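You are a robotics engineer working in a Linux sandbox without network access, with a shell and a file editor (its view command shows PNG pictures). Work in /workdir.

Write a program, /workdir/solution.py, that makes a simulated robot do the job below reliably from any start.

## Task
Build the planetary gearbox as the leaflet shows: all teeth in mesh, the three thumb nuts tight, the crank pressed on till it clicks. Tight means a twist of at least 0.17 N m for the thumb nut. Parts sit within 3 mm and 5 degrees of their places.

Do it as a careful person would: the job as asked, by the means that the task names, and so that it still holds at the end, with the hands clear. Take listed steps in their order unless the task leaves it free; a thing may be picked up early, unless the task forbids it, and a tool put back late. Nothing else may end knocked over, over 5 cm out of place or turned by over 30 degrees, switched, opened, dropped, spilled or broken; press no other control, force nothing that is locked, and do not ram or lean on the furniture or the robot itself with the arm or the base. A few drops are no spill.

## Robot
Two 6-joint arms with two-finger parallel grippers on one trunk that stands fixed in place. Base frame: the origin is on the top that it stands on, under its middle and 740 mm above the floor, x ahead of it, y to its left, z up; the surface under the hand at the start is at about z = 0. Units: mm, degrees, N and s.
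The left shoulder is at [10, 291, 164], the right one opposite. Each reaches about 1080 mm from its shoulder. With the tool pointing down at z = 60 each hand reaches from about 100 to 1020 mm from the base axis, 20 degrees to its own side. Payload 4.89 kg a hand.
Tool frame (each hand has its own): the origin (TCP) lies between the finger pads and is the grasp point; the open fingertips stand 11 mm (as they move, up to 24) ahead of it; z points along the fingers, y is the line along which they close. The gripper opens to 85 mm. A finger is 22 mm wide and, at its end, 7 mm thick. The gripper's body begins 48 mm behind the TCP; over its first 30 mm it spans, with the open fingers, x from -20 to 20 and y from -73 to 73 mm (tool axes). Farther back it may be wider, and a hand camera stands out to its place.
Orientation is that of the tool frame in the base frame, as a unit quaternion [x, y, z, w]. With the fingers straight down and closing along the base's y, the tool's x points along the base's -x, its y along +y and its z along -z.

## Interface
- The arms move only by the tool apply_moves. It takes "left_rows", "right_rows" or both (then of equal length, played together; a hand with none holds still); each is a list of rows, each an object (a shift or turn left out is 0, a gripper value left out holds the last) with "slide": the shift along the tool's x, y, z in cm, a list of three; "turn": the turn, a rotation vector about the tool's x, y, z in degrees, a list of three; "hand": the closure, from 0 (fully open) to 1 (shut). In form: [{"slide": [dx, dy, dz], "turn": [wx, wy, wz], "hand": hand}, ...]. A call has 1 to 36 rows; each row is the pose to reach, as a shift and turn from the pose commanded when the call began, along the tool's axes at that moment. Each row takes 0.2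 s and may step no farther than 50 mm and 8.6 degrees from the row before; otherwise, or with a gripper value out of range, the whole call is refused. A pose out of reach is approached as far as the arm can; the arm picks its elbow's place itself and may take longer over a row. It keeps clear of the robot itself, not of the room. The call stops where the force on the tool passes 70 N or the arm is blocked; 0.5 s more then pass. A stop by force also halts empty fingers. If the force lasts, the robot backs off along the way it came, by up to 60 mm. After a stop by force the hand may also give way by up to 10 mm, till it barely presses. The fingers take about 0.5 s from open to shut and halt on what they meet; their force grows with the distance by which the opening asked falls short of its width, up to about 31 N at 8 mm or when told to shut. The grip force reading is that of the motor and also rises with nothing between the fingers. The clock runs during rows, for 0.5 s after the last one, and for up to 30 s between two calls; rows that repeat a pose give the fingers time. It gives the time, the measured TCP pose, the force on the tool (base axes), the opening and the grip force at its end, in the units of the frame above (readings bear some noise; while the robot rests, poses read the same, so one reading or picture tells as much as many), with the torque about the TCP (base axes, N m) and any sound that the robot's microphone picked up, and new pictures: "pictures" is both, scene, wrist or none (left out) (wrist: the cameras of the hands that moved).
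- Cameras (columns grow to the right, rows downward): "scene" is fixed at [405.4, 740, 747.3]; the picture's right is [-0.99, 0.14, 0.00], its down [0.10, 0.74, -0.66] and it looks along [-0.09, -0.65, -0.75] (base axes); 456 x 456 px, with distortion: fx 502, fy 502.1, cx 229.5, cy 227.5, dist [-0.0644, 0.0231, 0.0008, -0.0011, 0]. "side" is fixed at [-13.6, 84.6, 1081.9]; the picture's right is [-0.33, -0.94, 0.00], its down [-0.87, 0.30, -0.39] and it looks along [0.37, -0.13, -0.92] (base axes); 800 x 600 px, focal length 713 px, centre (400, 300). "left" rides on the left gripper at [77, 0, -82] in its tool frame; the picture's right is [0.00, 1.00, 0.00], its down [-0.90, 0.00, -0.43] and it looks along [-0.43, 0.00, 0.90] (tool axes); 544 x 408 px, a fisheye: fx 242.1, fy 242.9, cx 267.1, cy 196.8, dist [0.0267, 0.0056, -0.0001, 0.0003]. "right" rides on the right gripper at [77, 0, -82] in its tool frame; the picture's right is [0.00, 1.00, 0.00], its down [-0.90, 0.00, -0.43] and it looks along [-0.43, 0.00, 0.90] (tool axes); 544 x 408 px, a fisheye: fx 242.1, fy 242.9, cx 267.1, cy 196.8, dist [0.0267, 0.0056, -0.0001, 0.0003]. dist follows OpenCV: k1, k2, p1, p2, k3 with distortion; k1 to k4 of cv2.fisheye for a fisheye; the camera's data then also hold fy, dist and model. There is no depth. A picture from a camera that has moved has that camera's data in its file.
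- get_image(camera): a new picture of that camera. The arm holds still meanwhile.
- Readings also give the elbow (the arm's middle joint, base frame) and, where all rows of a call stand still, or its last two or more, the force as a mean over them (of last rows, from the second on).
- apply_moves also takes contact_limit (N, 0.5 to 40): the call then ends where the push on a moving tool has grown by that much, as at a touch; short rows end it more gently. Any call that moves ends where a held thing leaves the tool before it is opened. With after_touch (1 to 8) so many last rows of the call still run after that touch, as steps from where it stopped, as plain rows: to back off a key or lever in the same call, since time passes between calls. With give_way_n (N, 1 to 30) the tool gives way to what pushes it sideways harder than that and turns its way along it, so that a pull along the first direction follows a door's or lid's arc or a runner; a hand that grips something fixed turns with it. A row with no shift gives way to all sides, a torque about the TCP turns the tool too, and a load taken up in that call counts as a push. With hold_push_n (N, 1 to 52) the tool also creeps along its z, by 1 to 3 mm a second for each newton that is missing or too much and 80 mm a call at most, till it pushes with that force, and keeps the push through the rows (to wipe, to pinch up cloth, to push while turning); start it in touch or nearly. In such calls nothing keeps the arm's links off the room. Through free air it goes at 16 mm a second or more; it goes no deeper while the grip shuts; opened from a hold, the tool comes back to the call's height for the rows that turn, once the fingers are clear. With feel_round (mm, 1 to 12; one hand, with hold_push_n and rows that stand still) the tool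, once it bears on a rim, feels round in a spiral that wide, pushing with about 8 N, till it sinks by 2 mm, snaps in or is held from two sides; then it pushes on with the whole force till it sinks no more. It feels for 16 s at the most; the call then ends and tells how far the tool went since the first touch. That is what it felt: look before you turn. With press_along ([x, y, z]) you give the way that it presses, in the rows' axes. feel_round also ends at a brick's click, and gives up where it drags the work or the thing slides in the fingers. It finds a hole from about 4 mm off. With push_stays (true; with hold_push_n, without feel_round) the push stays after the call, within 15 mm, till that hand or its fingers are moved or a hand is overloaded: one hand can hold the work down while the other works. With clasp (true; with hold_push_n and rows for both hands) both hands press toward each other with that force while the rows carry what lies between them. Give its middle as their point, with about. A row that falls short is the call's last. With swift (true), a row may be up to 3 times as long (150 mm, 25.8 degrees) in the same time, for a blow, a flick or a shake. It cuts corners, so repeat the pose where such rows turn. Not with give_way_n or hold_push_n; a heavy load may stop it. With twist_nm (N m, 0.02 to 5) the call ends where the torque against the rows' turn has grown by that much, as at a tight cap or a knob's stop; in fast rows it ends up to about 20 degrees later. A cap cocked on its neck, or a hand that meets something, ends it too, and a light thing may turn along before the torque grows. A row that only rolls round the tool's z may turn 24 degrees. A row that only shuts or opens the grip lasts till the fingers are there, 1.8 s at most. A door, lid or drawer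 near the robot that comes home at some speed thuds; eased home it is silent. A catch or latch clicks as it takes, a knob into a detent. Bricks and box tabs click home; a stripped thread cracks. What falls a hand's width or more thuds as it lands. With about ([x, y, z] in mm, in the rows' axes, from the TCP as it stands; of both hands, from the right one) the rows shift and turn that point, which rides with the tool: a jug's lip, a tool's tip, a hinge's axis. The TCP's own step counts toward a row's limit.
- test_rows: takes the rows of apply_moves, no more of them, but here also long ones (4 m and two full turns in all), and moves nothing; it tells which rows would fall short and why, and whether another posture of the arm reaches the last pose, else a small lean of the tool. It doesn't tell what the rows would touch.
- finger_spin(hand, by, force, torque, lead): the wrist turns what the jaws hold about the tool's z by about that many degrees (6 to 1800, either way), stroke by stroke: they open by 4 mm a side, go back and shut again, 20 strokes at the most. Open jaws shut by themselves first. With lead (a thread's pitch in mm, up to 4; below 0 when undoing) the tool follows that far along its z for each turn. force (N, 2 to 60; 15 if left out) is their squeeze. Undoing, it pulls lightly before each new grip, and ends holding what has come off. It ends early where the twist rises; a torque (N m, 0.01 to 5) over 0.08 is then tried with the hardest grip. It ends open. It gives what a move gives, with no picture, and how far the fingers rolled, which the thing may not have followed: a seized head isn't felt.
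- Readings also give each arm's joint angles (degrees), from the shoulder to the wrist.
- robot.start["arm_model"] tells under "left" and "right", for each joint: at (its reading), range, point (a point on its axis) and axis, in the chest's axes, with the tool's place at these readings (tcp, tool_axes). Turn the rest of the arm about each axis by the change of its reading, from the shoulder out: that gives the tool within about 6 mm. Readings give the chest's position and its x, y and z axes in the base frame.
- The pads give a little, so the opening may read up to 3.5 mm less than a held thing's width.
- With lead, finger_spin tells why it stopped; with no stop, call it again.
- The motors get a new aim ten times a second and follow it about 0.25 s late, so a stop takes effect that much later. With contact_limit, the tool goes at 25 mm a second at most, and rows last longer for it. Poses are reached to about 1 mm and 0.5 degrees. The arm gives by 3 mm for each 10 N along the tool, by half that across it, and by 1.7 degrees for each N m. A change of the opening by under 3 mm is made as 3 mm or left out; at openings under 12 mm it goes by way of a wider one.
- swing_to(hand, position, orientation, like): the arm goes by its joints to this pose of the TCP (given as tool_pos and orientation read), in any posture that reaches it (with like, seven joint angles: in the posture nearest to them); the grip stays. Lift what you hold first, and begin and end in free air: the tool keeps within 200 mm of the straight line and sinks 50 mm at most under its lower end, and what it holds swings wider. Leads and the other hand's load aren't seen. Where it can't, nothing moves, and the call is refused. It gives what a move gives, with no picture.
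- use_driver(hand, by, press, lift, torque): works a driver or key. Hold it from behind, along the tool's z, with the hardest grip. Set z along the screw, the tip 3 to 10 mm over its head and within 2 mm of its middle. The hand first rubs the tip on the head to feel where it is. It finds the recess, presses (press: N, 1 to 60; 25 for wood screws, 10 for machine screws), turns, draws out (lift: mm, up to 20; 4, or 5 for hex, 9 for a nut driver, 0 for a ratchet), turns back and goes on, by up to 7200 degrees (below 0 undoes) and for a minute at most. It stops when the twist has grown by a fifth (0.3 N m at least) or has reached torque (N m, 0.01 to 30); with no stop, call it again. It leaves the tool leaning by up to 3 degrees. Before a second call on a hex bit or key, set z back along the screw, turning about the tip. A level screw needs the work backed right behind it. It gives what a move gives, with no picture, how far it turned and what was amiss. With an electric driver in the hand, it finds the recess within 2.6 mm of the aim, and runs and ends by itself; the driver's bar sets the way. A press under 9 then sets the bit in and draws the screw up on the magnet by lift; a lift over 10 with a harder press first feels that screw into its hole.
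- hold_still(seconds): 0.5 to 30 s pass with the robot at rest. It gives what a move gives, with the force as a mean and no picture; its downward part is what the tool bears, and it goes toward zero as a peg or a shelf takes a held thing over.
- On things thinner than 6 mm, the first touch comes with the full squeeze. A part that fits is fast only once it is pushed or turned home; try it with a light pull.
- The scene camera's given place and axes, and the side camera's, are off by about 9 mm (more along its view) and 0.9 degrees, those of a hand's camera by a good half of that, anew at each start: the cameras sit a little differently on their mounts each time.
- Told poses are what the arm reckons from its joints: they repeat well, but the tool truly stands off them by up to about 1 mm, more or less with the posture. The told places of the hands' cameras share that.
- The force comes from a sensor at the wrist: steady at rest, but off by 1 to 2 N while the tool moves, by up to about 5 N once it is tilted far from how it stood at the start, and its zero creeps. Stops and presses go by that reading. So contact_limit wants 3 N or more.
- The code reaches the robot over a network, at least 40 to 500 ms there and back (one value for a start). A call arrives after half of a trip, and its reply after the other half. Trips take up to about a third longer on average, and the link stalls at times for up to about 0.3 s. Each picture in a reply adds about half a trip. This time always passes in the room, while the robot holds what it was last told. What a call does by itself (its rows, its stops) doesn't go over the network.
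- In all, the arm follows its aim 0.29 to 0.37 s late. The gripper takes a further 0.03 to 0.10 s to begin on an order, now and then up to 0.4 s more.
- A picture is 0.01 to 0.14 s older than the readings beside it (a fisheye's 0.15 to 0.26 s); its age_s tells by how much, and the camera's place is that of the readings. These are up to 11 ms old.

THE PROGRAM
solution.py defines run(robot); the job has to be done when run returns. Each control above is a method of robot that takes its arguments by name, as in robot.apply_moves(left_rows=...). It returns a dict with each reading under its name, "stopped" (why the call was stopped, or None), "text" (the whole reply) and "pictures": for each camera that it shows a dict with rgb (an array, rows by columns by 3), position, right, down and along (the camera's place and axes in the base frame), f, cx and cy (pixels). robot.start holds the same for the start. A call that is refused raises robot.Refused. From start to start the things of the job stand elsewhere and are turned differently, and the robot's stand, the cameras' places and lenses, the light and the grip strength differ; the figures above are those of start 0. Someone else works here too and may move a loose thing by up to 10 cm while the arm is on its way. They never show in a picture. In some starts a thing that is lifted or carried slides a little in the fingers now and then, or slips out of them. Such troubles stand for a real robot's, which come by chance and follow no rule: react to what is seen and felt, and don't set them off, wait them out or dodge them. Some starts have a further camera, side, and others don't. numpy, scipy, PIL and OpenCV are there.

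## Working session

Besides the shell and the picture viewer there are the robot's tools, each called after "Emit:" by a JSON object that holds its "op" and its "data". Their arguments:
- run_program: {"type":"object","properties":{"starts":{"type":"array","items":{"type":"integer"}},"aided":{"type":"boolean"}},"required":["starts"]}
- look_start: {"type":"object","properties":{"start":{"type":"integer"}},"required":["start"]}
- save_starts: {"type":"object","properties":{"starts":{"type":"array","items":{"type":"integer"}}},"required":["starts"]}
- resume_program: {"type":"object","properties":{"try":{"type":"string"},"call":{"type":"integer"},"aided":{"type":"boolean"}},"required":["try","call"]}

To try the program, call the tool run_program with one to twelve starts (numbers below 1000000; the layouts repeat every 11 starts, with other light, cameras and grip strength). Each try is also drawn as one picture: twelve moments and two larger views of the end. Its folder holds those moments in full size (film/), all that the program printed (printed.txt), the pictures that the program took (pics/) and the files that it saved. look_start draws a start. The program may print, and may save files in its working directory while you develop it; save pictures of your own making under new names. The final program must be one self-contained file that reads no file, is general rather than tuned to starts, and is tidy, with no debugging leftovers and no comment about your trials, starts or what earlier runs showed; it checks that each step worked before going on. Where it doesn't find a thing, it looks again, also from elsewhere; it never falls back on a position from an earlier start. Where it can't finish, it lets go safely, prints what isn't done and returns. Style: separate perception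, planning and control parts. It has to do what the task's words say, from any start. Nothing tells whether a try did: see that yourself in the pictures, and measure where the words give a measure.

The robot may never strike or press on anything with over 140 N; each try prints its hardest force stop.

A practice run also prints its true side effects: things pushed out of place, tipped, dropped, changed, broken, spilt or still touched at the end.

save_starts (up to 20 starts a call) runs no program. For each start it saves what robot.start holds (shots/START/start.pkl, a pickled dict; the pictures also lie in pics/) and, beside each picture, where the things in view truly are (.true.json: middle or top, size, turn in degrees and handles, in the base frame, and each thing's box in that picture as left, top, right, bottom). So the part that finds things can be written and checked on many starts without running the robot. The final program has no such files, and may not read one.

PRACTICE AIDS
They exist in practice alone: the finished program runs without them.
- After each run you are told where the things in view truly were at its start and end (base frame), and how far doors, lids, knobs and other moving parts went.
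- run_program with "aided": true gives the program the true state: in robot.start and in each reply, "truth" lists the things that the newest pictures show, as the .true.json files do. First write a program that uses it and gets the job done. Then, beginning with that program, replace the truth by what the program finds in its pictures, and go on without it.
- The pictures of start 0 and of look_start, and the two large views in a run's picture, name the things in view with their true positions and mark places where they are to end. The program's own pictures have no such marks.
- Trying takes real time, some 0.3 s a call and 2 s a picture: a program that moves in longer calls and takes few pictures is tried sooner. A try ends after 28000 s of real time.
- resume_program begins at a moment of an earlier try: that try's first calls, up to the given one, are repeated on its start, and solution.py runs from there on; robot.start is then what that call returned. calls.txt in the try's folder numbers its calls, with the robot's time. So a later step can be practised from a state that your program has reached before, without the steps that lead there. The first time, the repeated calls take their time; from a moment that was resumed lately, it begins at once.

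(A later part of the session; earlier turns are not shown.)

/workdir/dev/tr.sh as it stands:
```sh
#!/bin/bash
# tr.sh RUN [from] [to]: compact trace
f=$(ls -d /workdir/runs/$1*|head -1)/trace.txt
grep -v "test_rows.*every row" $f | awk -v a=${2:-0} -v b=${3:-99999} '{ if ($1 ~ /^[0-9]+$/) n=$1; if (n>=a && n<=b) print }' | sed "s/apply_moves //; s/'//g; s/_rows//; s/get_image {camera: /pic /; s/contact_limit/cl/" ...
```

Emit:
{"op": "run_program", "data": {"starts": [110,111,112,113,114,115,116,117,118,119,120]}}

```text
start 110: the program ran to its end; ended at 1483 s after 616 calls; force stops 0; side effects: none; picture: runs/022_start110/film.png
truly, at the start (base frame, mm): gearbox base middle [270.0, -40.0, 29.0], turned -129.0 degrees; ring gear middle [228.0, 211.0, 10.0], turned -87.0 degrees; planet carrier middle [278.0, 391.0, 14.0], turned 121.0 degrees; planet gear middle [364.0, 120.0, 12.0], turned 125.0 degrees; planet gear middle [458.0, -52.0, 12.0], turned 120.0 degrees; planet gear middle [425.0, 222.0, 12.0], turned -76.0 degrees; sun gear middle [483.0, 331.0, 26.0], turned 122.0 degrees; spacer middle [277.0, -308.0, 8.0], turned -152.0 degrees; spacer middle [439.0, -453.0, 8.0], turned -97.0 degrees; spacer middle [230.0, -285.0, 8.0], turned -114.0 degrees; bearing bridge middle [374.0, -323.0, 7.0], turned 96.0 degrees; thumb nut middle [457.0, 53.0, 7.0], turned 112.0 degrees; thumb nut middle [235.0, -406.0, 7.0], turned 118.0 degrees; thumb nut middle [453.0, -155.0, 7.0], turned -26.0 degrees; crank middle [197.0, -214.0, 10.0], turned -153.0 degrees; gearbox leaflet middle [624.0, -52.0, 133.0], turned -86.0 degrees
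truly, at the end (base frame, mm): gearbox base middle [260.0, -40.0, 29.0], turned -139.0 degrees; ring gear middle [264.0, -46.0, 20.0], turned -139.0 degrees; planet carrier middle [269.0, -39.0, 24.0], turned 99.0 degrees; planet gear middle [295.0, -35.0, 30.0], turned 135.0 degrees; planet gear middle [247.0, -74.0, 30.0], turned 104.0 degrees; planet gear middle [237.0, -13.0, 30.0], turned -73.0 degrees; sun gear middle [260.0, -40.0, 44.0], turned 108.0 degrees; spacer middle [192.0, -53.0, 37.0], turned -135.0 degrees; spacer middle [283.0, 25.0, 37.0], turned -109.0 degrees; spacer middle [305.0, -93.0, 37.0], turned -95.0 degrees; bearing bridge middle [243.0, -44.0, 52.0], turned 101.0 degrees; thumb nut middle [282.0, 25.0, 56.0], turned 73.0 degrees; thumb nut middle [192.0, -53.0, 56.0], turned -150.0 degrees; thumb nut middle [305.0, -93.0, 56.0], turned -16.0 degrees; crank middle [244.0, -46.0, 78.0], turned -162.0 degrees
Setback: a part slipped out of the left hand.
Setback: the bearing bridge has slid in the fingers.
The gearbox is built.
calls 616 real 1453 cpu 139

start 111: the program ran to its end; ended at 1721 s after 883 calls; force stops 0; side effects: none; picture: runs/022_start111/film.png
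truly, at the start (base frame, mm): gearbox base middle [297.0, 93.0, 29.0], turned -81.0 degrees; ring gear middle [318.0, 296.0, 10.0], turned -87.0 degrees; planet carrier middle [259.0, 439.0, 14.0], turned -177.0 degrees; planet gear middle [443.0, 202.0, 12.0], turned -74.0 degrees; planet gear middle [397.0, 573.0, 12.0], turned -151.0 degrees; planet gear middle [474.0, 449.0, 12.0], turned -26.0 degrees; sun gear middle [97.0, 139.0, 26.0], turned -119.0 degrees; spacer middle [168.0, 9.0, 8.0], turned -35.0 degrees; spacer middle [193.0, -33.0, 8.0], turned -40.0 degrees; spacer middle [205.0, -280.0, 8.0], turned -159.0 degrees; bearing bridge middle [395.0, -122.0, 7.0], turned 23.0 degrees; thumb nut middle [241.0, -171.0, 7.0], turned 52.0 degrees; thumb nut middle [349.0, -310.0, 7.0], turned -73.0 degrees; thumb nut middle [464.0, 138.0, 7.0], turned -150.0 degrees; crank middle [380.0, -391.0, 10.0], turned 157.0 degrees; gearbox leaflet middle [634.0, 70.0, 133.0], turned -90.0 degrees
truly, at the end (base frame, mm): gearbox base middle [304.0, 27.0, 29.0], turned -66.0 degrees; ring gear middle [310.0, 30.0, 20.0], turned -66.0 degrees; planet carrier middle [307.0, 36.0, 24.0], turned 166.0 degrees; planet gear middle [313.0, 62.0, 30.0], turned -49.0 degrees; planet gear middle [269.0, 17.0, 30.0], turned -108.0 degrees; planet gear middle [330.0, 2.0, 30.0], turned 11.0 degrees; sun gear middle [304.0, 27.0, 44.0], turned -148.0 degrees; spacer middle [297.0, -42.0, 38.0], turned -21.0 degrees; spacer middle [248.0, 68.0, 38.0], turned -22.0 degrees; spacer middle [368.0, 55.0, 37.0], turned -149.0 degrees; bearing bridge middle [290.0, 38.0, 52.0], turned 53.0 degrees; thumb nut middle [241.0, -171.0, 7.0], turned 52.0 degrees; thumb nut middle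 [349.0, -310.0, 7.0], turned -73.0 degrees; thumb nut middle [367.0, 55.0, 56.0], turned -165.0 degrees; crank middle [380.0, -391.0, 10.0], turned 157.0 degrees
Setback: the thumb nut is not where it was.
Not done: mount a thumb nut, mount a thumb nut, mount a thumb nut, mount a crank
calls 883 real 1796 cpu 221

start 112: the program ran to its end; ended at 1378 s after 574 calls; force stops 0; side effects: none; picture: runs/022_start112/film.png
truly, at the start (base frame, mm): gearbox base middle [286.0, 29.0, 29.0], turned 96.0 degrees; ring gear middle [229.0, 219.0, 10.0], turned 94.0 degrees; planet carrier middle [395.0, 258.0, 14.0], turned 64.0 degrees; planet gear middle [239.0, 347.0, 12.0], turned -83.0 degrees; planet gear middle [382.0, -108.0, 12.0], turned -96.0 degrees; planet gear middle [87.0, 159.0, 12.0], turned 147.0 degrees; sun gear middle [360.0, 459.0, 26.0], turned -45.0 degrees; spacer middle [334.0, -128.0, 8.0], turned 94.0 degrees; spacer middle [432.0, 37.0, 8.0], turned 136.0 degrees; spacer middle [228.0, -397.0, 8.0], turned -13.0 degrees; bearing bridge middle [306.0, -238.0, 7.0], turned 89.0 degrees; thumb nut middle [123.0, -194.0, 7.0], turned -144.0 degrees; thumb nut middle [441.0, 136.0, 7.0], turned -61.0 degrees; thumb nut middle [152.0, 16.0, 7.0], turned -47.0 degrees; crank middle [452.0, -340.0, 10.0], turned -29.0 degrees; gearbox leaflet middle [594.0, -2.0, 133.0], turned -90.0 degrees
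truly, at the end (base frame, mm): gearbox base middle [285.0, 31.0, 29.0], turned 90.0 degrees; ring gear middle [278.0, 32.0, 20.0], turned 90.0 degrees; planet carrier middle [295.0, 32.0, 24.0], turned 92.0 degrees; planet gear middle [321.0, 33.0, 30.0], turned -122.0 degrees; planet gear middle [268.0, 0.0, 30.0], turned -93.0 degrees; planet gear middle [266.0, 62.0, 30.0], turned 147.0 degrees; sun gear middle [285.0, 32.0, 44.0], turned -39.0 degrees; spacer middle [217.0, 32.0, 37.0], turned 88.0 degrees; spacer middle [320.0, -29.0, 37.0], turned 131.0 degrees; spacer middle [320.0, 91.0, 37.0], turned 10.0 degrees; bearing bridge middle [268.0, 32.0, 52.0], turned 90.0 degrees; thumb nut middle [320.0, -29.0, 56.0], turned -88.0 degrees; thumb nut middle [320.0, 91.0, 56.0], turned -94.0 degrees; thumb nut middle [216.0, 31.0, 56.0], turned -50.0 degrees; crank middle [274.0, 18.0, 78.0], turned -129.0 degrees
Setback: the planet gear does not sit in the fingers as it should.
The gearbox is built.
calls 574 real 1333 cpu 118

start 113: the program ran to its end; ended at 1484 s after 641 calls; force stops 0; side effects: none; picture: runs/022_start113/film.png
truly, at the start (base frame, mm): gearbox base middle [315.0, -33.0, 29.0], turned -89.0 degrees; ring gear middle [137.0, 168.0, 10.0], turned 164.0 degrees; planet carrier middle [222.0, 475.0, 14.0], turned 86.0 degrees; planet gear middle [406.0, 149.0, 12.0], turned 2.0 degrees; planet gear middle [451.0, 79.0, 12.0], turned 80.0 degrees; planet gear middle [322.0, 253.0, 12.0], turned 174.0 degrees; sun gear middle [245.0, 322.0, 26.0], turned -156.0 degrees; spacer middle [473.0, -400.0, 8.0], turned -125.0 degrees; spacer middle [187.0, -13.0, 8.0], turned 15.0 degrees; spacer middle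 [464.0, -102.0, 8.0], turned -171.0 degrees; bearing bridge middle [380.0, -289.0, 7.0], turned -4.0 degrees; thumb nut middle [237.0, -280.0, 7.0], turned -30.0 degrees; thumb nut middle [104.0, -214.0, 7.0], turned -133.0 degrees; thumb nut middle [176.0, -157.0, 7.0], turned 162.0 degrees; crank middle [259.0, -421.0, 10.0], turned 150.0 degrees; gearbox leaflet middle [614.0, -36.0, 133.0], turned -90.0 degrees
truly, at the end (base frame, mm): gearbox base middle [310.0, -35.0, 29.0], turned -89.0 degrees; ring gear middle [307.0, -41.0, 20.0], turned 151.0 degrees; planet carrier middle [315.0, -42.0, 24.0], turned 30.0 degrees; planet gear middle [275.0, -35.0, 30.0], turned 3.0 degrees; planet gear middle [328.0, -3.0, 30.0], turned 94.0 degrees; planet gear middle [329.0, -65.0, 30.0], turned 153.0 degrees; sun gear middle [310.0, -35.0, 44.0], turned -167.0 degrees; spacer middle [277.0, -95.0, 37.0], turned -125.0 degrees; spacer middle [275.0, 25.0, 37.0], turned 14.0 degrees; spacer middle [379.0, -34.0, 37.0], turned -172.0 degrees; bearing bridge middle [301.0, -20.0, 52.0], turned 31.0 degrees; thumb nut middle [379.0, -33.0, 56.0], turned 66.0 degrees; thumb nut middle [275.0, 24.0, 56.0], turned -78.0 degrees; thumb nut middle [277.0, -95.0, 56.0], turned 134.0 degrees; crank middle [327.0, -31.0, 78.0], turned 15.0 degrees
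Setback: the planet gear does not sit in the fingers as it should.
The gearbox is built.
calls 641 real 1460 cpu 161

start 114: the program ran to its end; ended at 1719 s after 761 calls; force stops 0; side effects: none; picture: runs/022_start114/film.png
truly, at the start (base frame, mm): gearbox base middle [207.0, -31.0, 29.0], turned 177.0 degrees; ring gear middle [94.0, 180.0, 10.0], turned -42.0 degrees; planet carrier middle [182.0, 520.0, 14.0], turned -103.0 degrees; planet gear middle [375.0, -86.0, 12.0], turned 158.0 degrees; planet gear middle [385.0, 118.0, 12.0], turned -60.0 degrees; planet gear middle [490.0, 498.0, 12.0], turned -35.0 degrees; sun gear middle [200.0, 382.0, 26.0], turned -93.0 degrees; spacer middle [400.0, -28.0, 8.0], turned -3.0 degrees; spacer middle [421.0, -190.0, 8.0], turned -180.0 degrees; spacer middle [366.0, -253.0, 8.0], turned -128.0 degrees; bearing bridge middle [343.0, -357.0, 7.0], turned -92.0 degrees; thumb nut middle [216.0, -334.0, 7.0], turned 98.0 degrees; thumb nut middle [302.0, -154.0, 7.0], turned 158.0 degrees; thumb nut middle [195.0, -268.0, 7.0], turned -162.0 degrees; crank middle [294.0, -237.0, 10.0], turned -93.0 degrees; gearbox leaflet middle [571.0, 73.0, 133.0], turned -93.0 degrees
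truly, at the end (base frame, mm): gearbox base middle [213.0, -30.0, 29.0], turned 170.0 degrees; ring gear middle [219.0, -27.0, 20.0], turned -69.0 degrees; planet carrier middle [205.0, -33.0, 24.0], turned -67.0 degrees; planet gear middle [242.0, -51.0, 30.0], turned 135.0 degrees; planet gear middle [217.0, 6.0, 30.0], turned -76.0 degrees; planet gear middle [180.0, -44.0, 30.0], turned -47.0 degrees; sun gear middle [213.0, -30.0, 44.0], turned -100.0 degrees; spacer middle [277.0, -6.0, 37.0], turned -11.0 degrees; spacer middle [201.0, -98.0, 37.0], turned 171.0 degrees; spacer middle [160.0, 14.0, 37.0], turned -138.0 degrees; bearing bridge middle [229.0, -24.0, 52.0], turned -70.0 degrees; thumb nut middle [160.0, 14.0, 56.0], turned -30.0 degrees; thumb nut middle [201.0, -98.0, 56.0], turned -179.0 degrees; thumb nut middle [277.0, -6.0, 56.0], turned -101.0 degrees; crank middle [230.0, -33.0, 78.0], turned -10.0 degrees
Setback: a ring gear is nowhere to be seen.
The gearbox is built.
calls 761 real 1619 cpu 198

start 115: the program ran to its end; ended at 1614 s after 648 calls; force stops 0; side effects: none; picture: runs/022_start115/film.png
truly, at the start (base frame, mm): gearbox base middle [386.0, -71.0, 29.0], turned 122.0 degrees; ring gear middle [351.0, 331.0, 10.0], turned -91.0 degrees; planet carrier middle [103.0, 177.0, 14.0], turned -132.0 degrees; planet gear middle [464.0, 391.0, 12.0], turned 165.0 degrees; planet gear middle [468.0, 205.0, 12.0], turned -173.0 degrees; planet gear middle [221.0, 463.0, 12.0], turned 58.0 degrees; sun gear middle [411.0, 134.0, 26.0], turned -35.0 degrees; spacer middle [195.0, -263.0, 8.0], turned 12.0 degrees; spacer middle [249.0, 222.0, 8.0], turned 19.0 degrees; spacer middle [250.0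, -191.0, 8.0], turned -93.0 degrees; bearing bridge middle [404.0, -318.0, 7.0], turned -79.0 degrees; thumb nut middle [227.0, -55.0, 7.0], turned -50.0 degrees; thumb nut middle [160.0, -28.0, 7.0], turned -167.0 degrees; thumb nut middle [234.0, 113.0, 7.0], turned 171.0 degrees; crank middle [140.0, -207.0, 10.0], turned 28.0 degrees; gearbox leaflet middle [634.0, 70.0, 133.0], turned -90.0 degrees
truly, at the end (base frame, mm): gearbox base middle [386.0, -74.0, 29.0], turned 118.0 degrees; ring gear middle [391.0, -78.0, 20.0], turned -122.0 degrees; planet carrier middle [379.0, -69.0, 24.0], turned -125.0 degrees; planet gear middle [418.0, -59.0, 30.0], turned 154.0 degrees; planet gear middle [383.0, -110.0, 30.0], turned -146.0 degrees; planet gear middle [357.0, -54.0, 30.0], turned 64.0 degrees; sun gear middle [386.0, -74.0, 44.0], turned -28.0 degrees; spacer middle [444.0, -111.0, 37.0], turned 7.0 degrees; spacer middle [388.0, -5.0, 37.0], turned 13.0 degrees; spacer middle [324.0, -107.0, 37.0], turned -98.0 degrees; bearing bridge middle [400.0, -83.0, 52.0], turned -122.0 degrees; thumb nut middle [325.0, -107.0, 56.0], turned 1.0 degrees; thumb nut middle [388.0, -5.0, 56.0], turned 166.0 degrees; thumb nut middle [444.0, -111.0, 56.0], turned 139.0 degrees; crank middle [394.0, -59.0, 78.0], turned 62.0 degrees
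Setback: the planet gear is not where it was.
The gearbox is built.
calls 648 real 1527 cpu 151

start 116: the program ran to its end; ended at 1567 s after 557 calls; force stops 0; side effects: none; picture: runs/022_start116/film.png
truly, at the start (base frame, mm): gearbox base middle [276.0, 0.0, 29.0], turned -79.0 degrees; ring gear middle [329.0, 190.0, 10.0], turned -91.0 degrees; planet carrier middle [543.0, 327.0, 14.0], turned -92.0 degrees; planet gear middle [447.0, 141.0, 12.0], turned 99.0 degrees; planet gear middle [490.0, 408.0, 12.0], turned 177.0 degrees; planet gear middle [206.0, 167.0, 12.0], turned 3.0 degrees; sun gear middle [139.0, 118.0, 26.0], turned 171.0 degrees; spacer middle [429.0, -234.0, 8.0], turned -4.0 degrees; spacer middle [244.0, -127.0, 8.0], turned 141.0 degrees; spacer middle [120.0, -139.0, 8.0], turned -7.0 degrees; bearing bridge middle [381.0, -357.0, 7.0], turned -72.0 degrees; thumb nut middle [313.0, -169.0, 7.0], turned -113.0 degrees; thumb nut middle [449.0, -45.0, 7.0], turned -118.0 degrees; thumb nut middle [401.0, -140.0, 7.0], turned 125.0 degrees; crank middle [245.0, -285.0, 10.0], turned -121.0 degrees; gearbox leaflet middle [616.0, 10.0, 133.0], turned -83.0 degrees
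truly, at the end (base frame, mm): gearbox base middle [274.0, -2.0, 29.0], turned -79.0 degrees; ring gear middle [281.0, -1.0, 20.0], turned -79.0 degrees; planet carrier middle [265.0, -4.0, 24.0], turned -79.0 degrees; planet gear middle [298.0, -29.0, 30.0], turned 100.0 degrees; planet gear middle [239.0, -9.0, 30.0], turned 158.0 degrees; planet gear middle [285.0, 33.0, 30.0], turned 7.0 degrees; sun gear middle [274.0, -2.0, 44.0], turned -178.0 degrees; spacer middle [342.0, 11.0, 37.0], turned -5.0 degrees; spacer middle [252.0, -68.0, 37.0], turned 139.0 degrees; spacer middle [229.0, 51.0, 37.0], turned -7.0 degrees; bearing bridge middle [291.0, 1.0, 52.0], turned -80.0 degrees; thumb nut middle [251.0, -67.0, 56.0], turned -115.0 degrees; thumb nut middle [342.0, 11.0, 56.0], turned -148.0 degrees; thumb nut middle [229.0, 50.0, 56.0], turned 156.0 degrees; crank middle [291.0, -1.0, 78.0], turned 3.0 degrees
Setback: the planet carrier has slid in the fingers.
The gearbox is built.
calls 557 real 1460 cpu 98

start 117: the program ran to its end; ended at 1376 s after 581 calls; force stops 0; side effects: none; picture: runs/022_start117/film.png
truly, at the start (base frame, mm): gearbox base middle [225.0, -78.0, 29.0], turned 25.0 degrees; ring gear middle [372.0, 151.0, 10.0], turned -88.0 degrees; planet carrier middle [551.0, 256.0, 14.0], turned 153.0 degrees; planet gear middle [505.0, 367.0, 12.0], turned 150.0 degrees; planet gear middle [386.0, -117.0, 12.0], turned 95.0 degrees; planet gear middle [359.0, 294.0, 12.0], turned -78.0 degrees; sun gear middle [201.0, 250.0, 26.0], turned 30.0 degrees; spacer middle [348.0, -300.0, 8.0], turned 71.0 degrees; spacer middle [228.0, -330.0, 8.0], turned -178.0 degrees; spacer middle [220.0, -385.0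, 8.0], turned 20.0 degrees; bearing bridge middle [437.0, -422.0, 7.0], turned 123.0 degrees; thumb nut middle [438.0, -235.0, 7.0], turned 154.0 degrees; thumb nut middle [388.0, -36.0, 7.0], turned -105.0 degrees; thumb nut middle [292.0, -402.0, 7.0], turned 51.0 degrees; crank middle [178.0, -294.0, 10.0], turned 93.0 degrees; gearbox leaflet middle [640.0, -109.0, 133.0], turned -90.0 degrees
truly, at the end (base frame, mm): gearbox base middle [223.0, -80.0, 29.0], turned 24.0 degrees; ring gear middle [230.0, -81.0, 20.0], turned -96.0 degrees; planet carrier middle [229.0, -72.0, 24.0], turned 144.0 degrees; planet gear middle [188.0, -76.0, 30.0], turned 145.0 degrees; planet gear middle [238.0, -113.0, 30.0], turned 86.0 degrees; planet gear middle [245.0, -51.0, 30.0], turned -96.0 degrees; sun gear middle [223.0, -80.0, 44.0], turned 39.0 degrees; spacer middle [293.0, -87.0, 37.0], turned 66.0 degrees; spacer middle [183.0, -136.0, 37.0], turned -152.0 degrees; spacer middle [195.0, -16.0, 37.0], turned 46.0 degrees; bearing bridge middle [213.0, -94.0, 52.0], turned 144.0 degrees; thumb nut middle [183.0, -135.0, 56.0], turned 163.0 degrees; thumb nut middle [292.0, -87.0, 56.0], turned -74.0 degrees; thumb nut middle [196.0, -17.0, 56.0], turned 135.0 degrees; crank middle [236.0, -69.0, 78.0], turned 41.0 degrees
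The gearbox is built.
calls 581 real 1450 cpu 136

start 118: the program ran to its end; ended at 1800 s after 669 calls; force stops 0; side effects: none; picture: runs/022_start118/film.png
truly, at the start (base frame, mm): gearbox base middle [187.0, 119.0, 29.0], turned -88.0 degrees; ring gear middle [392.0, 294.0, 10.0], turned -75.0 degrees; planet carrier middle [205.0, 545.0, 14.0], turned 133.0 degrees; planet gear middle [439.0, 52.0, 12.0], turned 41.0 degrees; planet gear middle [449.0, 478.0, 12.0], turned -171.0 degrees; planet gear middle [326.0, 461.0, 12.0], turned 98.0 degrees; sun gear middle [260.0, 338.0, 26.0], turned -138.0 degrees; spacer middle [411.0, -87.0, 8.0], turned -14.0 degrees; spacer middle [302.0, 13.0, 8.0], turned 68.0 degrees; spacer middle [155.0, -38.0, 8.0], turned -28.0 degrees; bearing bridge middle [161.0, -145.0, 7.0], turned 91.0 degrees; thumb nut middle [379.0, -302.0, 7.0], turned -18.0 degrees; thumb nut middle [331.0, -192.0, 7.0], turned -106.0 degrees; thumb nut middle [305.0, -271.0, 7.0], turned 13.0 degrees; crank middle [351.0, -58.0, 10.0], turned 15.0 degrees; gearbox leaflet middle [629.0, 43.0, 133.0], turned -91.0 degrees
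truly, at the end (base frame, mm): gearbox base middle [182.0, 120.0, 29.0], turned -89.0 degrees; ring gear middle [189.0, 121.0, 20.0], turned -89.0 degrees; planet carrier middle [188.0, 128.0, 24.0], turned 147.0 degrees; planet gear middle [199.0, 88.0, 30.0], turned 38.0 degrees; planet gear middle [147.0, 122.0, 30.0], turned 157.0 degrees; planet gear middle [202.0, 151.0, 30.0], turned 99.0 degrees; sun gear middle [183.0, 120.0, 44.0], turned 3.0 degrees; spacer middle [147.0, 179.0, 37.0], turned -17.0 degrees; spacer middle [252.0, 122.0, 37.0], turned 67.0 degrees; spacer middle [149.0, 60.0, 37.0], turned -32.0 degrees; bearing bridge middle [174.0, 105.0, 52.0], turned 151.0 degrees; thumb nut middle [147.0, 179.0, 56.0], turned -50.0 degrees; thumb nut middle [251.0, 122.0, 56.0], turned -137.0 degrees; thumb nut middle [149.0, 60.0, 56.0], turned 143.0 degrees; crank middle [182.0, 137.0, 78.0], turned 94.0 degrees
Setback: the planet gear is not where it was.
Setback: the thumb nut has slid in the fingers.
The gearbox is built.
calls 669 real 1617 cpu 158

start 119: the program ran to its end; ended at 1220 s after 510 calls; force stops 0; side effects: none; picture: runs/022_start119/film.png
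truly, at the start (base frame, mm): gearbox base middle [278.0, -46.0, 29.0], turned 165.0 degrees; ring gear middle [375.0, 218.0, 10.0], turned 84.0 degrees; planet carrier middle [72.0, 113.0, 14.0], turned -92.0 degrees; planet gear middle [560.0, 214.0, 12.0], turned 147.0 degrees; planet gear middle [452.0, 43.0, 12.0], turned -157.0 degrees; planet gear middle [468.0, 431.0, 12.0], turned 29.0 degrees; sun gear middle [213.0, 246.0, 26.0], turned -85.0 degrees; spacer middle [105.0, -118.0, 8.0], turned 13.0 degrees; spacer middle [226.0, -338.0, 8.0], turned 45.0 degrees; spacer middle [453.0, -147.0, 8.0], turned 0.0 degrees; bearing bridge middle [434.0, -409.0, 7.0], turned 178.0 degrees; thumb nut middle [177.0, -406.0, 7.0], turned -92.0 degrees; thumb nut middle [272.0, -190.0, 7.0], turned 95.0 degrees; thumb nut middle [220.0, -215.0, 7.0], turned -77.0 degrees; crank middle [306.0, -298.0, 10.0], turned -62.0 degrees; gearbox leaflet middle [611.0, -48.0, 133.0], turned -95.0 degrees
truly, at the end (base frame, mm): gearbox base middle [277.0, -49.0, 29.0], turned 164.0 degrees; ring gear middle [273.0, -45.0, 20.0], turned 44.0 degrees; planet carrier middle [269.0, -52.0, 24.0], turned -77.0 degrees; planet gear middle [302.0, -76.0, 30.0], turned 166.0 degrees; planet gear middle [288.0, -15.0, 30.0], turned -165.0 degrees; planet gear middle [243.0, -58.0, 30.0], turned 17.0 degrees; sun gear middle [278.0, -49.0, 44.0], turned -93.0 degrees; spacer middle [258.0, -115.0, 37.0], turned 11.0 degrees; spacer middle [230.0, 0.0, 37.0], turned -46.0 degrees; spacer middle [345.0, -32.0, 37.0], turned 2.0 degrees; bearing bridge middle [273.0, -66.0, 52.0], turned 164.0 degrees; thumb nut middle [177.0, -406.0, 7.0], turned -92.0 degrees; thumb nut middle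 [258.0, -116.0, 56.0], turned 58.0 degrees; thumb nut middle [344.0, -32.0, 56.0], turned -105.0 degrees; crank middle [306.0, -298.0, 10.0], turned -62.0 degrees
Setback: the spacer has slid in the fingers.
Setback: the right arm has no clear path.
Setback: the right arm has no clear path.
Setback: the right arm has no clear path.
Setback: the right arm has no clear path.
Setback: the right arm has no clear path.
Setback: the right arm has no clear path.
Setback: the right arm has no clear path.
Setback: the right arm has no clear path.
Setback: the right arm has no clear path.
Not done: mount a thumb nut, mount a crank
calls 510 real 1151 cpu 176

start 120: the program ran to its end; ended at 1570 s after 684 calls; force stops 0; side effects: none; picture: runs/022_start120/film.png
truly, at the start (base frame, mm): gearbox base middle [245.0, -60.0, 29.0], turned 0.0 degrees; ring gear middle [181.0, 174.0, 10.0], turned 74.0 degrees; planet carrier middle [502.0, 414.0, 14.0], turned 119.0 degrees; planet gear middle [403.0, -90.0, 12.0], turned 169.0 degrees; planet gear middle [419.0, 136.0, 12.0], turned -122.0 degrees; planet gear middle [395.0, 330.0, 12.0], turned 26.0 degrees; sun gear middle [318.0, 319.0, 26.0], turned 125.0 degrees; spacer middle [404.0, 2.0, 8.0], turned -87.0 degrees; spacer middle [193.0, -356.0, 8.0], turned 127.0 degrees; spacer middle [281.0, -255.0, 8.0], turned -144.0 degrees; bearing bridge middle [421.0, -250.0, 7.0], turned -99.0 degrees; thumb nut middle [498.0, -130.0, 7.0], turned -134.0 degrees; thumb nut middle [244.0, -346.0, 7.0], turned 9.0 degrees; thumb nut middle [419.0, -366.0, 7.0], turned -13.0 degrees; crank middle [97.0, -283.0, 10.0], turned -48.0 degrees; gearbox leaflet middle [634.0, -30.0, 133.0], turned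 -90.0 degrees
truly, at the end (base frame, mm): gearbox base middle [237.0, -65.0, 29.0], turned 1.0 degrees; ring gear middle [231.0, -69.0, 20.0], turned 121.0 degrees; planet carrier middle [245.0, -61.0, 24.0], turned 121.0 degrees; planet gear middle [268.0, -47.0, 30.0], turned -179.0 degrees; planet gear middle [205.0, -48.0, 30.0], turned -119.0 degrees; planet gear middle [238.0, -101.0, 30.0], turned 30.0 degrees; sun gear middle [237.0, -66.0, 44.0], turned 108.0 degrees; spacer middle [297.0, -99.0, 37.0], turned -85.0 degrees; spacer middle [178.0, -101.0, 37.0], turned -141.0 degrees; bearing bridge middle [252.0, -74.0, 52.0], turned -119.0 degrees; thumb nut middle [297.0, -98.0, 56.0], turned -78.0 degrees; thumb nut middle [178.0, -101.0, 56.0], turned 101.0 degrees; thumb nut middle [235.0, 4.0, 56.0], turned -44.0 degrees; crank middle [253.0, -60.0, 78.0], turned 19.0 degrees
Setback: a part slipped out of the left hand.
Setback: the sun gear is not where it was.
Setback: the crank does not sit in the fingers as it should.
The gearbox is built.
calls 684 real 1630 cpu 157
```

```bash
cd /workdir && grep -n "#" runs/022_start111/trace.txt | grep -n -E "=====|SETBACK|plan |examined|spot|gone|new " | sed -n '1,200p' | cut -d: -f3- | cut -c1-200 | awk '/===== \(1[01]/{f=1} f' | head -40; grep -E "#    (ring gear|base)" runs/022_start111/trace.txt | awk '{print $0}' | cut -c1-140 | awk 'NR%6==1' | head -30
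```

```text
   # ===== (10, 0) thumb nut checkpoint 338
   # plan thumb nut left True part [463.86 136.55  -0.  ] yaw -1.08 tilt 0.00 pick yaw -1 tilt 0 goal [365.94 104.09  50.  ] yaw 0.00 tilt 0.00 tilt 0
   # plan thumb nut left True part [464.13 138.1    0.  ] yaw 2.22 tilt 0.00 pick yaw 2 tilt 0 goal [365.94 104.09  50.  ] yaw 0.00 tilt 0.00 tilt 0
   # ===== (11, 0) thumb nut checkpoint 362
   # SETBACK the thumb nut is not where it was checkpoint 379 
   # ===== (10, 0) thumb nut checkpoint 379
   # spot [365. 100.  58.] 0.88
   # examined thumb nut [365. 100.  58.] ('[366.38 102.96  49.97] yaw 7.33 tilt 3.09', 0.89, 316)
   # ===== (10, 0) thumb nut checkpoint 397
   # plan thumb nut left False part [366.38 102.96  49.97] yaw 7.33 tilt 3.09 pick yaw -113 tilt 3 goal [439.99  19.98   0.  ] yaw 7.37 tilt 0.00 tilt 0
   # plan thumb nut left False part [366.38 102.82  49.97] yaw 6.75 tilt 3.09 pick yaw -113 tilt 3 goal [439.99  19.98   0.  ] yaw 6.78 tilt 0.00 tilt 0
   # ===== (10, 0) thumb nut checkpoint 412
   # examined thumb nut [440.    20.     7.37] None
   # ===== (10, 0) thumb nut checkpoint 421
   # new thumb nut [351.04  15.73  -0.  ] yaw -8.14 tilt 0.00 0.93 1
   # ===== (10, 0) thumb nut checkpoint 430
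   # examined thumb nut [351.06  15.75   7.37] None
   # ===== (10, 0) thumb nut checkpoint 440
   # new thumb nut [368.54 -37.12  -0.  ] yaw 1.47 tilt 0.00 0.97 1
   # new thumb nut [378.53  -3.58   0.  ] yaw 2.17 tilt 0.00 0.69 0
   # ===== (10, 0) thumb nut checkpoint 449
   # examined thumb nut [378.54  -3.56   7.37] None
   # ===== (10, 0) thumb nut checkpoint 458
   # examined thumb nut [368.56 -37.1    7.37] None
   # ===== (10, 0) thumb nut checkpoint 467
   # new thumb nut [344.99 -54.41  -0.  ] yaw 0.41 tilt 0.00 1.0 1
   # ===== (10, 0) thumb nut checkpoint 477
   # examined thumb nut [345.01 -54.39   7.37] None
   # ===== (10, 0) thumb nut checkpoint 486
   # new thumb nut [297.89 -28.87  -0.  ] yaw -0.82 tilt 0.00 0.99 1
   # new thumb nut [329.88 -37.42   0.  ] yaw -10.98 tilt 0.00 0.83 0
   # ===== (10, 0) thumb nut checkpoint 495
   # examined thumb nut [297.91 -28.86   7.37] None
   # ===== (10, 0) thumb nut checkpoint 504
   # examined thumb nut [329.9  -37.41   7.37] None
   # ===== (10, 0) thumb nut checkpoint 514
   # new thumb nut [331.17  15.08   0.  ] yaw 3.34 tilt 0.00 0.92 1
   # ===== (10, 0) thumb nut checkpoint 523
   # examined thumb nut [331.18  15.1    7.37] None
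   # ===== (10, 0) thumb nut checkpoint 532
```

```bash
cd /workdir && n=$(grep -n "no clear path" runs/022_start119/trace.txt | head -1 | cut -d: -f1); sed -n "$((n-22)),$((n+16))p" runs/022_start119/trace.txt | cut -c1-420
```

```text
464 test_rows {'right_rows': 13}  every row is in reach
465 apply_moves {'right_rows': 15} t=1104.1 p=[343.7, -33.0, 124.3] F=[-0.4, 0.6, -0.1] M=[-0.07, -0.06, -0.02] w=34.8 g=0.1  
466 get_image {'camera': 'right'}  
   #     ring gear [278.25 -49.23  10.08] yaw 43.87 tilt 0.00 0.75 789 moved [0.98 0.24 0.08]
   # seated thumb nut [-0.09  0.03 -2.07] -0.2 0.94 116
   # ===== (12, 2) thumb nut checkpoint 466
   # plan thumb nut right False part [ 175.49 -407.91   -0.  ] yaw -5.51 tilt 0.00 pick yaw -171 tilt 35 goal [ 340.   -420.02    0.  ] yaw 39.49 tilt 0.00 tilt 35
467 test_rows {'right_rows': 15}  every row is in reach
468 apply_moves {'right_rows': 17} t=1112.2 p=[256.0, -340.2, 88.4] F=[-0.6, 0.4, 0.7] M=[-0.06, -0.08, -0.01] w=34.8 g=0.0  
469 get_image {'camera': 'right'}  
   # top fit [ 176.51 -406.21    0.  ] yaw -11.88 tilt 0.00 0.94 104
   # plan thumb nut right False part [ 176.51 -406.21    0.  ] yaw -11.88 tilt 0.00 pick yaw 18 tilt 40 goal [ 339.98 -420.01    0.  ] yaw -11.88 tilt 0.00 tilt 40
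470 test_rows {'right_rows': 3}  every row is in reach
471 apply_moves {'right_rows': 5} t=1118.2 p=[277.5, -373.4, 87.6] F=[-0.3, 1.1, -0.3] M=[-0.15, -0.02, -0.02] w=34.8 g=0.2  
472 get_image {'camera': 'right'}  
   # top fit [ 176.45 -406.26    0.  ] yaw 0.12 tilt 0.00 0.88 97
   # plan thumb nut right False part [ 176.45 -406.26    0.  ] yaw 0.12 tilt 0.00 pick yaw -165 tilt 35 goal [ 340.   -420.02    0.  ] yaw 45.12 tilt 0.00 tilt 35
473 test_rows {'right_rows': 4}  every row is in reach
474 apply_moves {'right_rows': 6} t=1124.4 p=[251.6, -331.6, 87.7] F=[-0.5, -0.1, 0.2] M=[0.02, -0.09, 0.0] w=34.8 g=0.0  
475 get_image {'camera': 'right'}  
   # top fit [ 176.4  -406.32    0.  ] yaw 0.76 tilt 0.00 0.93 104
   # plan thumb nut right False part [ 176.4  -406.32    0.  ] yaw 0.76 tilt 0.00 pick yaw -164 tilt 35 goal [ 340.   -420.02    0.  ] yaw 45.76 tilt 0.00 tilt 35
   # SETBACK the right arm has no clear path checkpoint 475 
476 apply_moves {'right_rows': 5} t=1130.6 p=[251.2, -331.6, 119.9] F=[-0.4, 0.4, -0.4] M=[-0.05, -0.07, -0.03] w=34.8 g=0.0  
   # ===== (12, 2) thumb nut checkpoint 476
   # plan thumb nut right False part [ 176.4  -406.32    0.  ] yaw 0.76 tilt 0.00 pick yaw -164 tilt 35 goal [ 340.   -420.02    0.  ] yaw 45.76 tilt 0.00 tilt 35
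477 test_rows {'right_rows': 1}  every row is in reach
478 apply_moves {'right_rows': 3} t=1135.0 p=[250.0, -330.4, 87.9] F=[-0.2, 0.3, 0.3] M=[-0.04, -0.03, 0.0] w=34.8 g=0.1  
479 get_image {'camera': 'right'}  
   # top fit [ 176.28 -406.34    0.  ] yaw -2.62 tilt 0.00 1.0 111
   # plan thumb nut right False part [ 176.28 -406.34    0.  ] yaw -2.62 tilt 0.00 pick yaw -168 tilt 35 goal [ 340.   -420.02    0.  ] yaw 42.38 tilt 0.00 tilt 35
   # SETBACK the right arm has no clear path checkpoint 479 
480 apply_moves {'right_rows': 5} t=1140.9 p=[250.4, -330.2, 119.5] F=[-0.6, -0.3, -0.4] M=[0.04, -0.11, -0.04] w=34.8 g=0.0  
   # ===== (12, 2) thumb nut checkpoint 480
   # plan thumb nut right False part [ 176.28 -406.34    0.  ] yaw -2.62 tilt 0.00 pick yaw -168 tilt 35 goal [ 340.   -420.02    0.  ] yaw 42.38 tilt 0.00 tilt 35
481 test_rows {'right_rows': 1}  every row is in reach
482 apply_moves {'right_rows': 3} t=1145.2 p=[254.1, -335.8, 87.9] F=[-0.6, 0.3, 0.5] M=[-0.02, -0.08, 0.04] w=34.8 g=0.1  
483 get_image {'camera': 'right'}  
   # top fit [ 176.34 -406.39    0.  ] yaw -1.32 tilt 0.00 0.97 107
```

```bash
cd /workdir && W=260 dev/tr.sh 022_start111 346 412 | grep -v "^[0-9]* pic" | cut -c1-250
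```

```text
   # both fit [464.17 137.93  -0.46] yaw 2.12 tilt 0.00 0.97 255 close 0.99 126
347 {left: 12, cl: 6.0} t=591.1 p=[464.4, 138.4, 27.0] F=[-1.2, -1.2, 0.2] M=[0.17, -0.15, 0.01] w=35.5 g=0.1  
348 {left: 1} t=592.3 p=[464.5, 138.5, 27.2] F=[-1.0, -0.9, 0.6] M=[0.16, -0.1, 0.01] w=23.7 g=37.4  
   # gripped 23.7 23.5 seen [-0.54 -0.43  0.18] [ 0.05 -0.71  0.01] 0.96 53 apart 0.5
350 {left: 6} t=594.6 p=[464.1, 138.1, 72.0] F=[-0.6, -1.2, -0.8] M=[0.15, -0.05, -0.02] w=23.7 g=37.6  
352 {left: 5} t=596.6 p=[428.1, 104.3, 132.3] F=[-0.9, -0.9, -0.9] M=[0.14, -0.08, 0.0] w=23.7 g=38.0  
   # in hand [-0.12 -0.05  0.08] [0.02 0.91 0.01] 0.93 52 apart 0.17
   #     ring gear [297.63  92.63  10.02] yaw 39.66 tilt 0.00 0.8 549 moved [-0.06  0.04  0.02]
355 {left: 4} t=598.8 p=[366.1, 104.4, 109.1] F=[-0.6, -1.4, -0.1] M=[0.19, -0.06, -0.01] w=23.7 g=37.4  
   # in hand [-0.37 -0.06  0.43] [ 0.02 -0.43  0.05] 0.95 53 apart 0.07
   #     ring gear [297.6   92.47  10.11] yaw 39.69 tilt 0.00 0.82 1398 moved [-0.02 -0.17  0.11]
357 {left: 6, cl: 5.0} t=601.7 p=[366.2, 104.0, 87.9] F=[-1.1, -1.0, -0.2] M=[0.15, -0.14, -0.01] w=23.7 g=38.0  
358 {left: 8, cl: 5.0} t=603.8 p=[366.3, 104.1, 83.1] F=[-1.2, -1.0, 0.1] M=[0.18, -0.14, 0.01] w=23.7 g=38.1 STOP row 7 (left hand): TOUCH 
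   # stopped at 55.77 [0.01 0.25]
359 finger_spin {hand: left, by: 360.0, torque: 0.23, lead: 1.0} t=623.5 p=[366.0, 104.0, 81.9] F=[-0.9, -1.0, -0.3] M=[0.13, -0.09, 0.0] w=35.5 g=0.0  fingers rolled: 360.0 | strokes: 3
360 {left: 1} t=624.5 p=[366.0, 104.0, 81.9] F=[-1.3, -1.1, -0.3] M=[0.15, -0.14, 0.0] w=35.5 g=0.1  
361 {left: 6} t=626.6 p=[366.0, 104.4, 127.1] F=[-1.2, -0.8, -0.4] M=[0.11, -0.14, -0.02] w=35.5 g=0.1  
   #     ring gear [297.39  92.58   9.68] yaw 39.26 tilt 0.00 0.77 449 moved [-0.21  0.11 -0.32]
   # seated thumb nut [-0.12  0.04  0.04] 0.1 0.91 114
   # ===== (11, 0) thumb nut checkpoint 362
364 {left: 36} t=636.8 p=[366.3, 104.3, 128.3] F=[-1.1, -1.1, -0.6] M=[0.15, -0.13, 0.0] w=35.5 g=0.1  
   #     ring gear [297.98  92.66   9.67] yaw 39.30 tilt 0.00 0.82 840 moved [ 0.59  0.08 -0.33]
   # seated thumb nut [-0.33  0.21 -0.84] -0.2 0.96 121
366 {left: 12, cl: 6.0} t=640.7 p=[366.4, 104.3, 81.9] F=[-0.8, -1.2, 0.0] M=[0.15, -0.08, 0.0] w=35.5 g=0.1  
367 finger_spin {hand: left, by: 1080.0, torque: 0.23, lead: 1.0} t=704.3 p=[365.6, 103.5, 78.7] F=[-1.1, -1.1, -0.2] M=[0.16, -0.14, -0.01] w=34.8 g=0.0  fingers rolled: 1080.0 | strokes: 7
368 {left: 1} t=705.3 p=[365.6, 103.5, 78.7] F=[-1.4, -1.2, 0.1] M=[0.17, -0.18, -0.01] w=34.8 g=0.1  
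369 {left: 6} t=707.3 p=[365.5, 103.3, 123.6] F=[-1.7, -1.4, -0.3] M=[0.18, -0.21, -0.01] w=34.8 g=0.2  
371 {left: 17} t=712.6 p=[366.5, 104.0, 127.1] F=[-1.7, -0.8, -0.5] M=[0.1, -0.21, 0.0] w=34.8 g=0.0  
   #     ring gear [298.31  92.03  10.08] yaw 39.23 tilt 0.00 0.83 855 moved [ 0.33 -0.63  0.08]
   # seated thumb nut [-0.23 -0.03 -2.34] -0.3 0.98 123
373 {left: 12, cl: 6.0} t=716.6 p=[366.3, 103.3, 79.8] F=[-1.5, -1.3, 0.1] M=[0.18, -0.19, 0.02] w=34.8 g=0.0  
374 finger_spin {hand: left, by: 1080.0, torque: 0.23, lead: 1.0} t=774.3 p=[366.5, 103.4, 77.6] F=[-1.4, -0.6, -0.2] M=[0.09, -0.18, -0.01] w=34.8 g=0.1 STOP the twist at the wrist rose to the torque asked for fingers rolled: 721.0 | strokes: 7 | st
375 {left: 1} t=775.3 p=[366.5, 103.4, 77.6] F=[-1.5, -0.8, -0.4] M=[0.13, -0.17, -0.01] w=34.8 g=0.1  
376 {left: 6} t=777.3 p=[365.9, 103.4, 122.9] F=[-1.6, -1.3, -0.2] M=[0.19, -0.21, 0.0] w=34.8 g=0.0  
378 {left: 6} t=780.8 p=[366.0, 103.3, 124.8] F=[-1.4, -1.0, -0.6] M=[0.14, -0.18, -0.01] w=34.8 g=0.0  
   #     ring gear [297.69 101.42   9.98] yaw 40.84 tilt 0.00 0.63 705 moved [-0.63  9.39 -0.02]
   # seated thumb nut [-0.02 -0.54  0.85] -0.0 0.02 3
   # SETBACK the thumb nut is not where it was checkpoint 379 
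   # ===== (10, 0) thumb nut checkpoint 379
381 {left: 5} t=783.3 p=[416.9, 99.6, 186.4] F=[-1.3, -1.1, -0.3] M=[0.15, -0.16, -0.01] w=34.8 g=0.0  
384 {left: 15} t=787.6 p=[351.5, 66.5, 156.3] F=[-0.7, -1.2, -0.3] M=[0.2, -0.07, 0.02] w=34.8 g=0.0  
387 {left: 27} t=794.4 p=[378.9, 162.1, 156.4] F=[-1.4, -1.5, 0.0] M=[0.22, -0.2, -0.01] w=34.8 g=0.0  
   #     ring gear [297.66 101.56   9.98] yaw 40.90 tilt 0.00 0.61 1594 moved [-0.03  0.14 -0.02]
   # spot [365. 100.  58.] 0.88
390 {left: 6} t=798.8 p=[347.5, 40.6, 144.3] F=[-1.1, -0.9, -0.7] M=[0.12, -0.11, 0.01] w=34.8 g=0.0  
393 {left: 15} t=803.1 p=[362.9, 100.5, 125.4] F=[-1.5, -1.4, -0.4] M=[0.18, -0.19, 0.0] w=34.8 g=0.0  
396 {left: 27} t=809.8 p=[367.7, 99.4, 125.6] F=[-1.2, -1.3, -0.8] M=[0.19, -0.14, 0.0] w=34.8 g=0.1  
   #     ring gear [297.48 101.6   10.04] yaw 40.86 tilt 0.00 0.66 1795 moved [-0.17  0.04  0.04]
   # candidates [(0, [366.0, 103.0, 57.0], 3, 1066, 0.89), (0, [366.0, 103.0, 57.0], 3, 1065, 0.89), (0, [366.0, 103.0, 57.0], 4, 1062, 0.88), (0, [366.0, 103.0, 58.0], 177, 1030, 0.89)]
   # examined thumb nut [365. 100.  58.] ([366.38 102.96  49.97] yaw 7.33 tilt 3.09, 0.89, 316)
   # ===== (10, 0) thumb nut checkpoint 397
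   # plan thumb nut left False part [366.38 102.96  49.97] yaw 7.33 tilt 3.09 pick yaw -113 tilt 3 goal [439.99  19.98   0.  ] yaw 7.37 tilt 0.00 tilt 0
399 {left: 14} t=827.1 p=[342.1, 45.1, 139.7] F=[-0.9, -0.8, -0.4] M=[0.13, -0.09, 0.0] w=34.8 g=0.1  
   # top fit [366.38 102.82  49.97] yaw 6.75 tilt 3.09 0.92 101
   # plan thumb nut left False part [366.38 102.82  49.97] yaw 6.75 tilt 3.09 pick yaw -113 tilt 3 goal [439.99  19.98   0.  ] yaw 6.78 tilt 0.00 tilt 0
402 {left: 4} t=840.5 p=[366.5, 101.6, 121.1] F=[-1.3, -1.2, -0.1] M=[0.17, -0.17, 0.0] w=34.8 g=0.1  
   # both fit [366.27 102.94  50.45] yaw 6.75 tilt 3.09 0.9 202 close 0.89 101
404 {left: 12, cl: 6.0} t=844.2 p=[367.0, 101.6, 76.0] F=[-1.4, -1.0, -0.4] M=[0.14, -0.17, 0.02] w=34.8 g=0.1  
405 {left: 1} t=845.4 p=[366.5, 101.8, 76.0] F=[-3.2, 0.5, 0.4] M=[0.18, -0.14, -0.03] w=23.3 g=37.5  
   # gripped 23.3 23.5 seen [-0.65 -0.29 -0.18] [-0.01  0.04  0.01] 0.98 43 apart 0.7
407 {left: 6} t=847.8 p=[366.5, 101.8, 121.4] F=[-1.4, -1.1, -7.8] M=[0.08, -0.54, -0.03] w=24.1 g=37.6  
409 {left: 8} t=850.5 p=[441.2, 19.3, 77.8] F=[-2.9, 3.3, 14.4] M=[0.23, -0.1, 0.0] w=22.9 g=37.4  
410 {left: 12, cl: 5.0} t=851.7 p=[441.1, 19.0, 77.1] F=[0.2, -0.3, -3.7] M=[0.09, -0.43, 0.0] w=22.9 g=37.4 STOP row 2 (left hand): TOUCH 
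411 {left: 1} t=852.9 p=[439.9, 19.1, 77.4] F=[-1.2, -1.0, -0.4] M=[0.13, -0.15, 0.0] w=35.9 g=0.0  
412 {left: 6} t=854.9 p=[439.8, 18.9, 122.7] F=[-1.2, -0.9, -0.8] M=[0.13, -0.14, -0.01] w=35.9 g=0.1  
   # ===== (10, 0) thumb nut checkpoint 412
```

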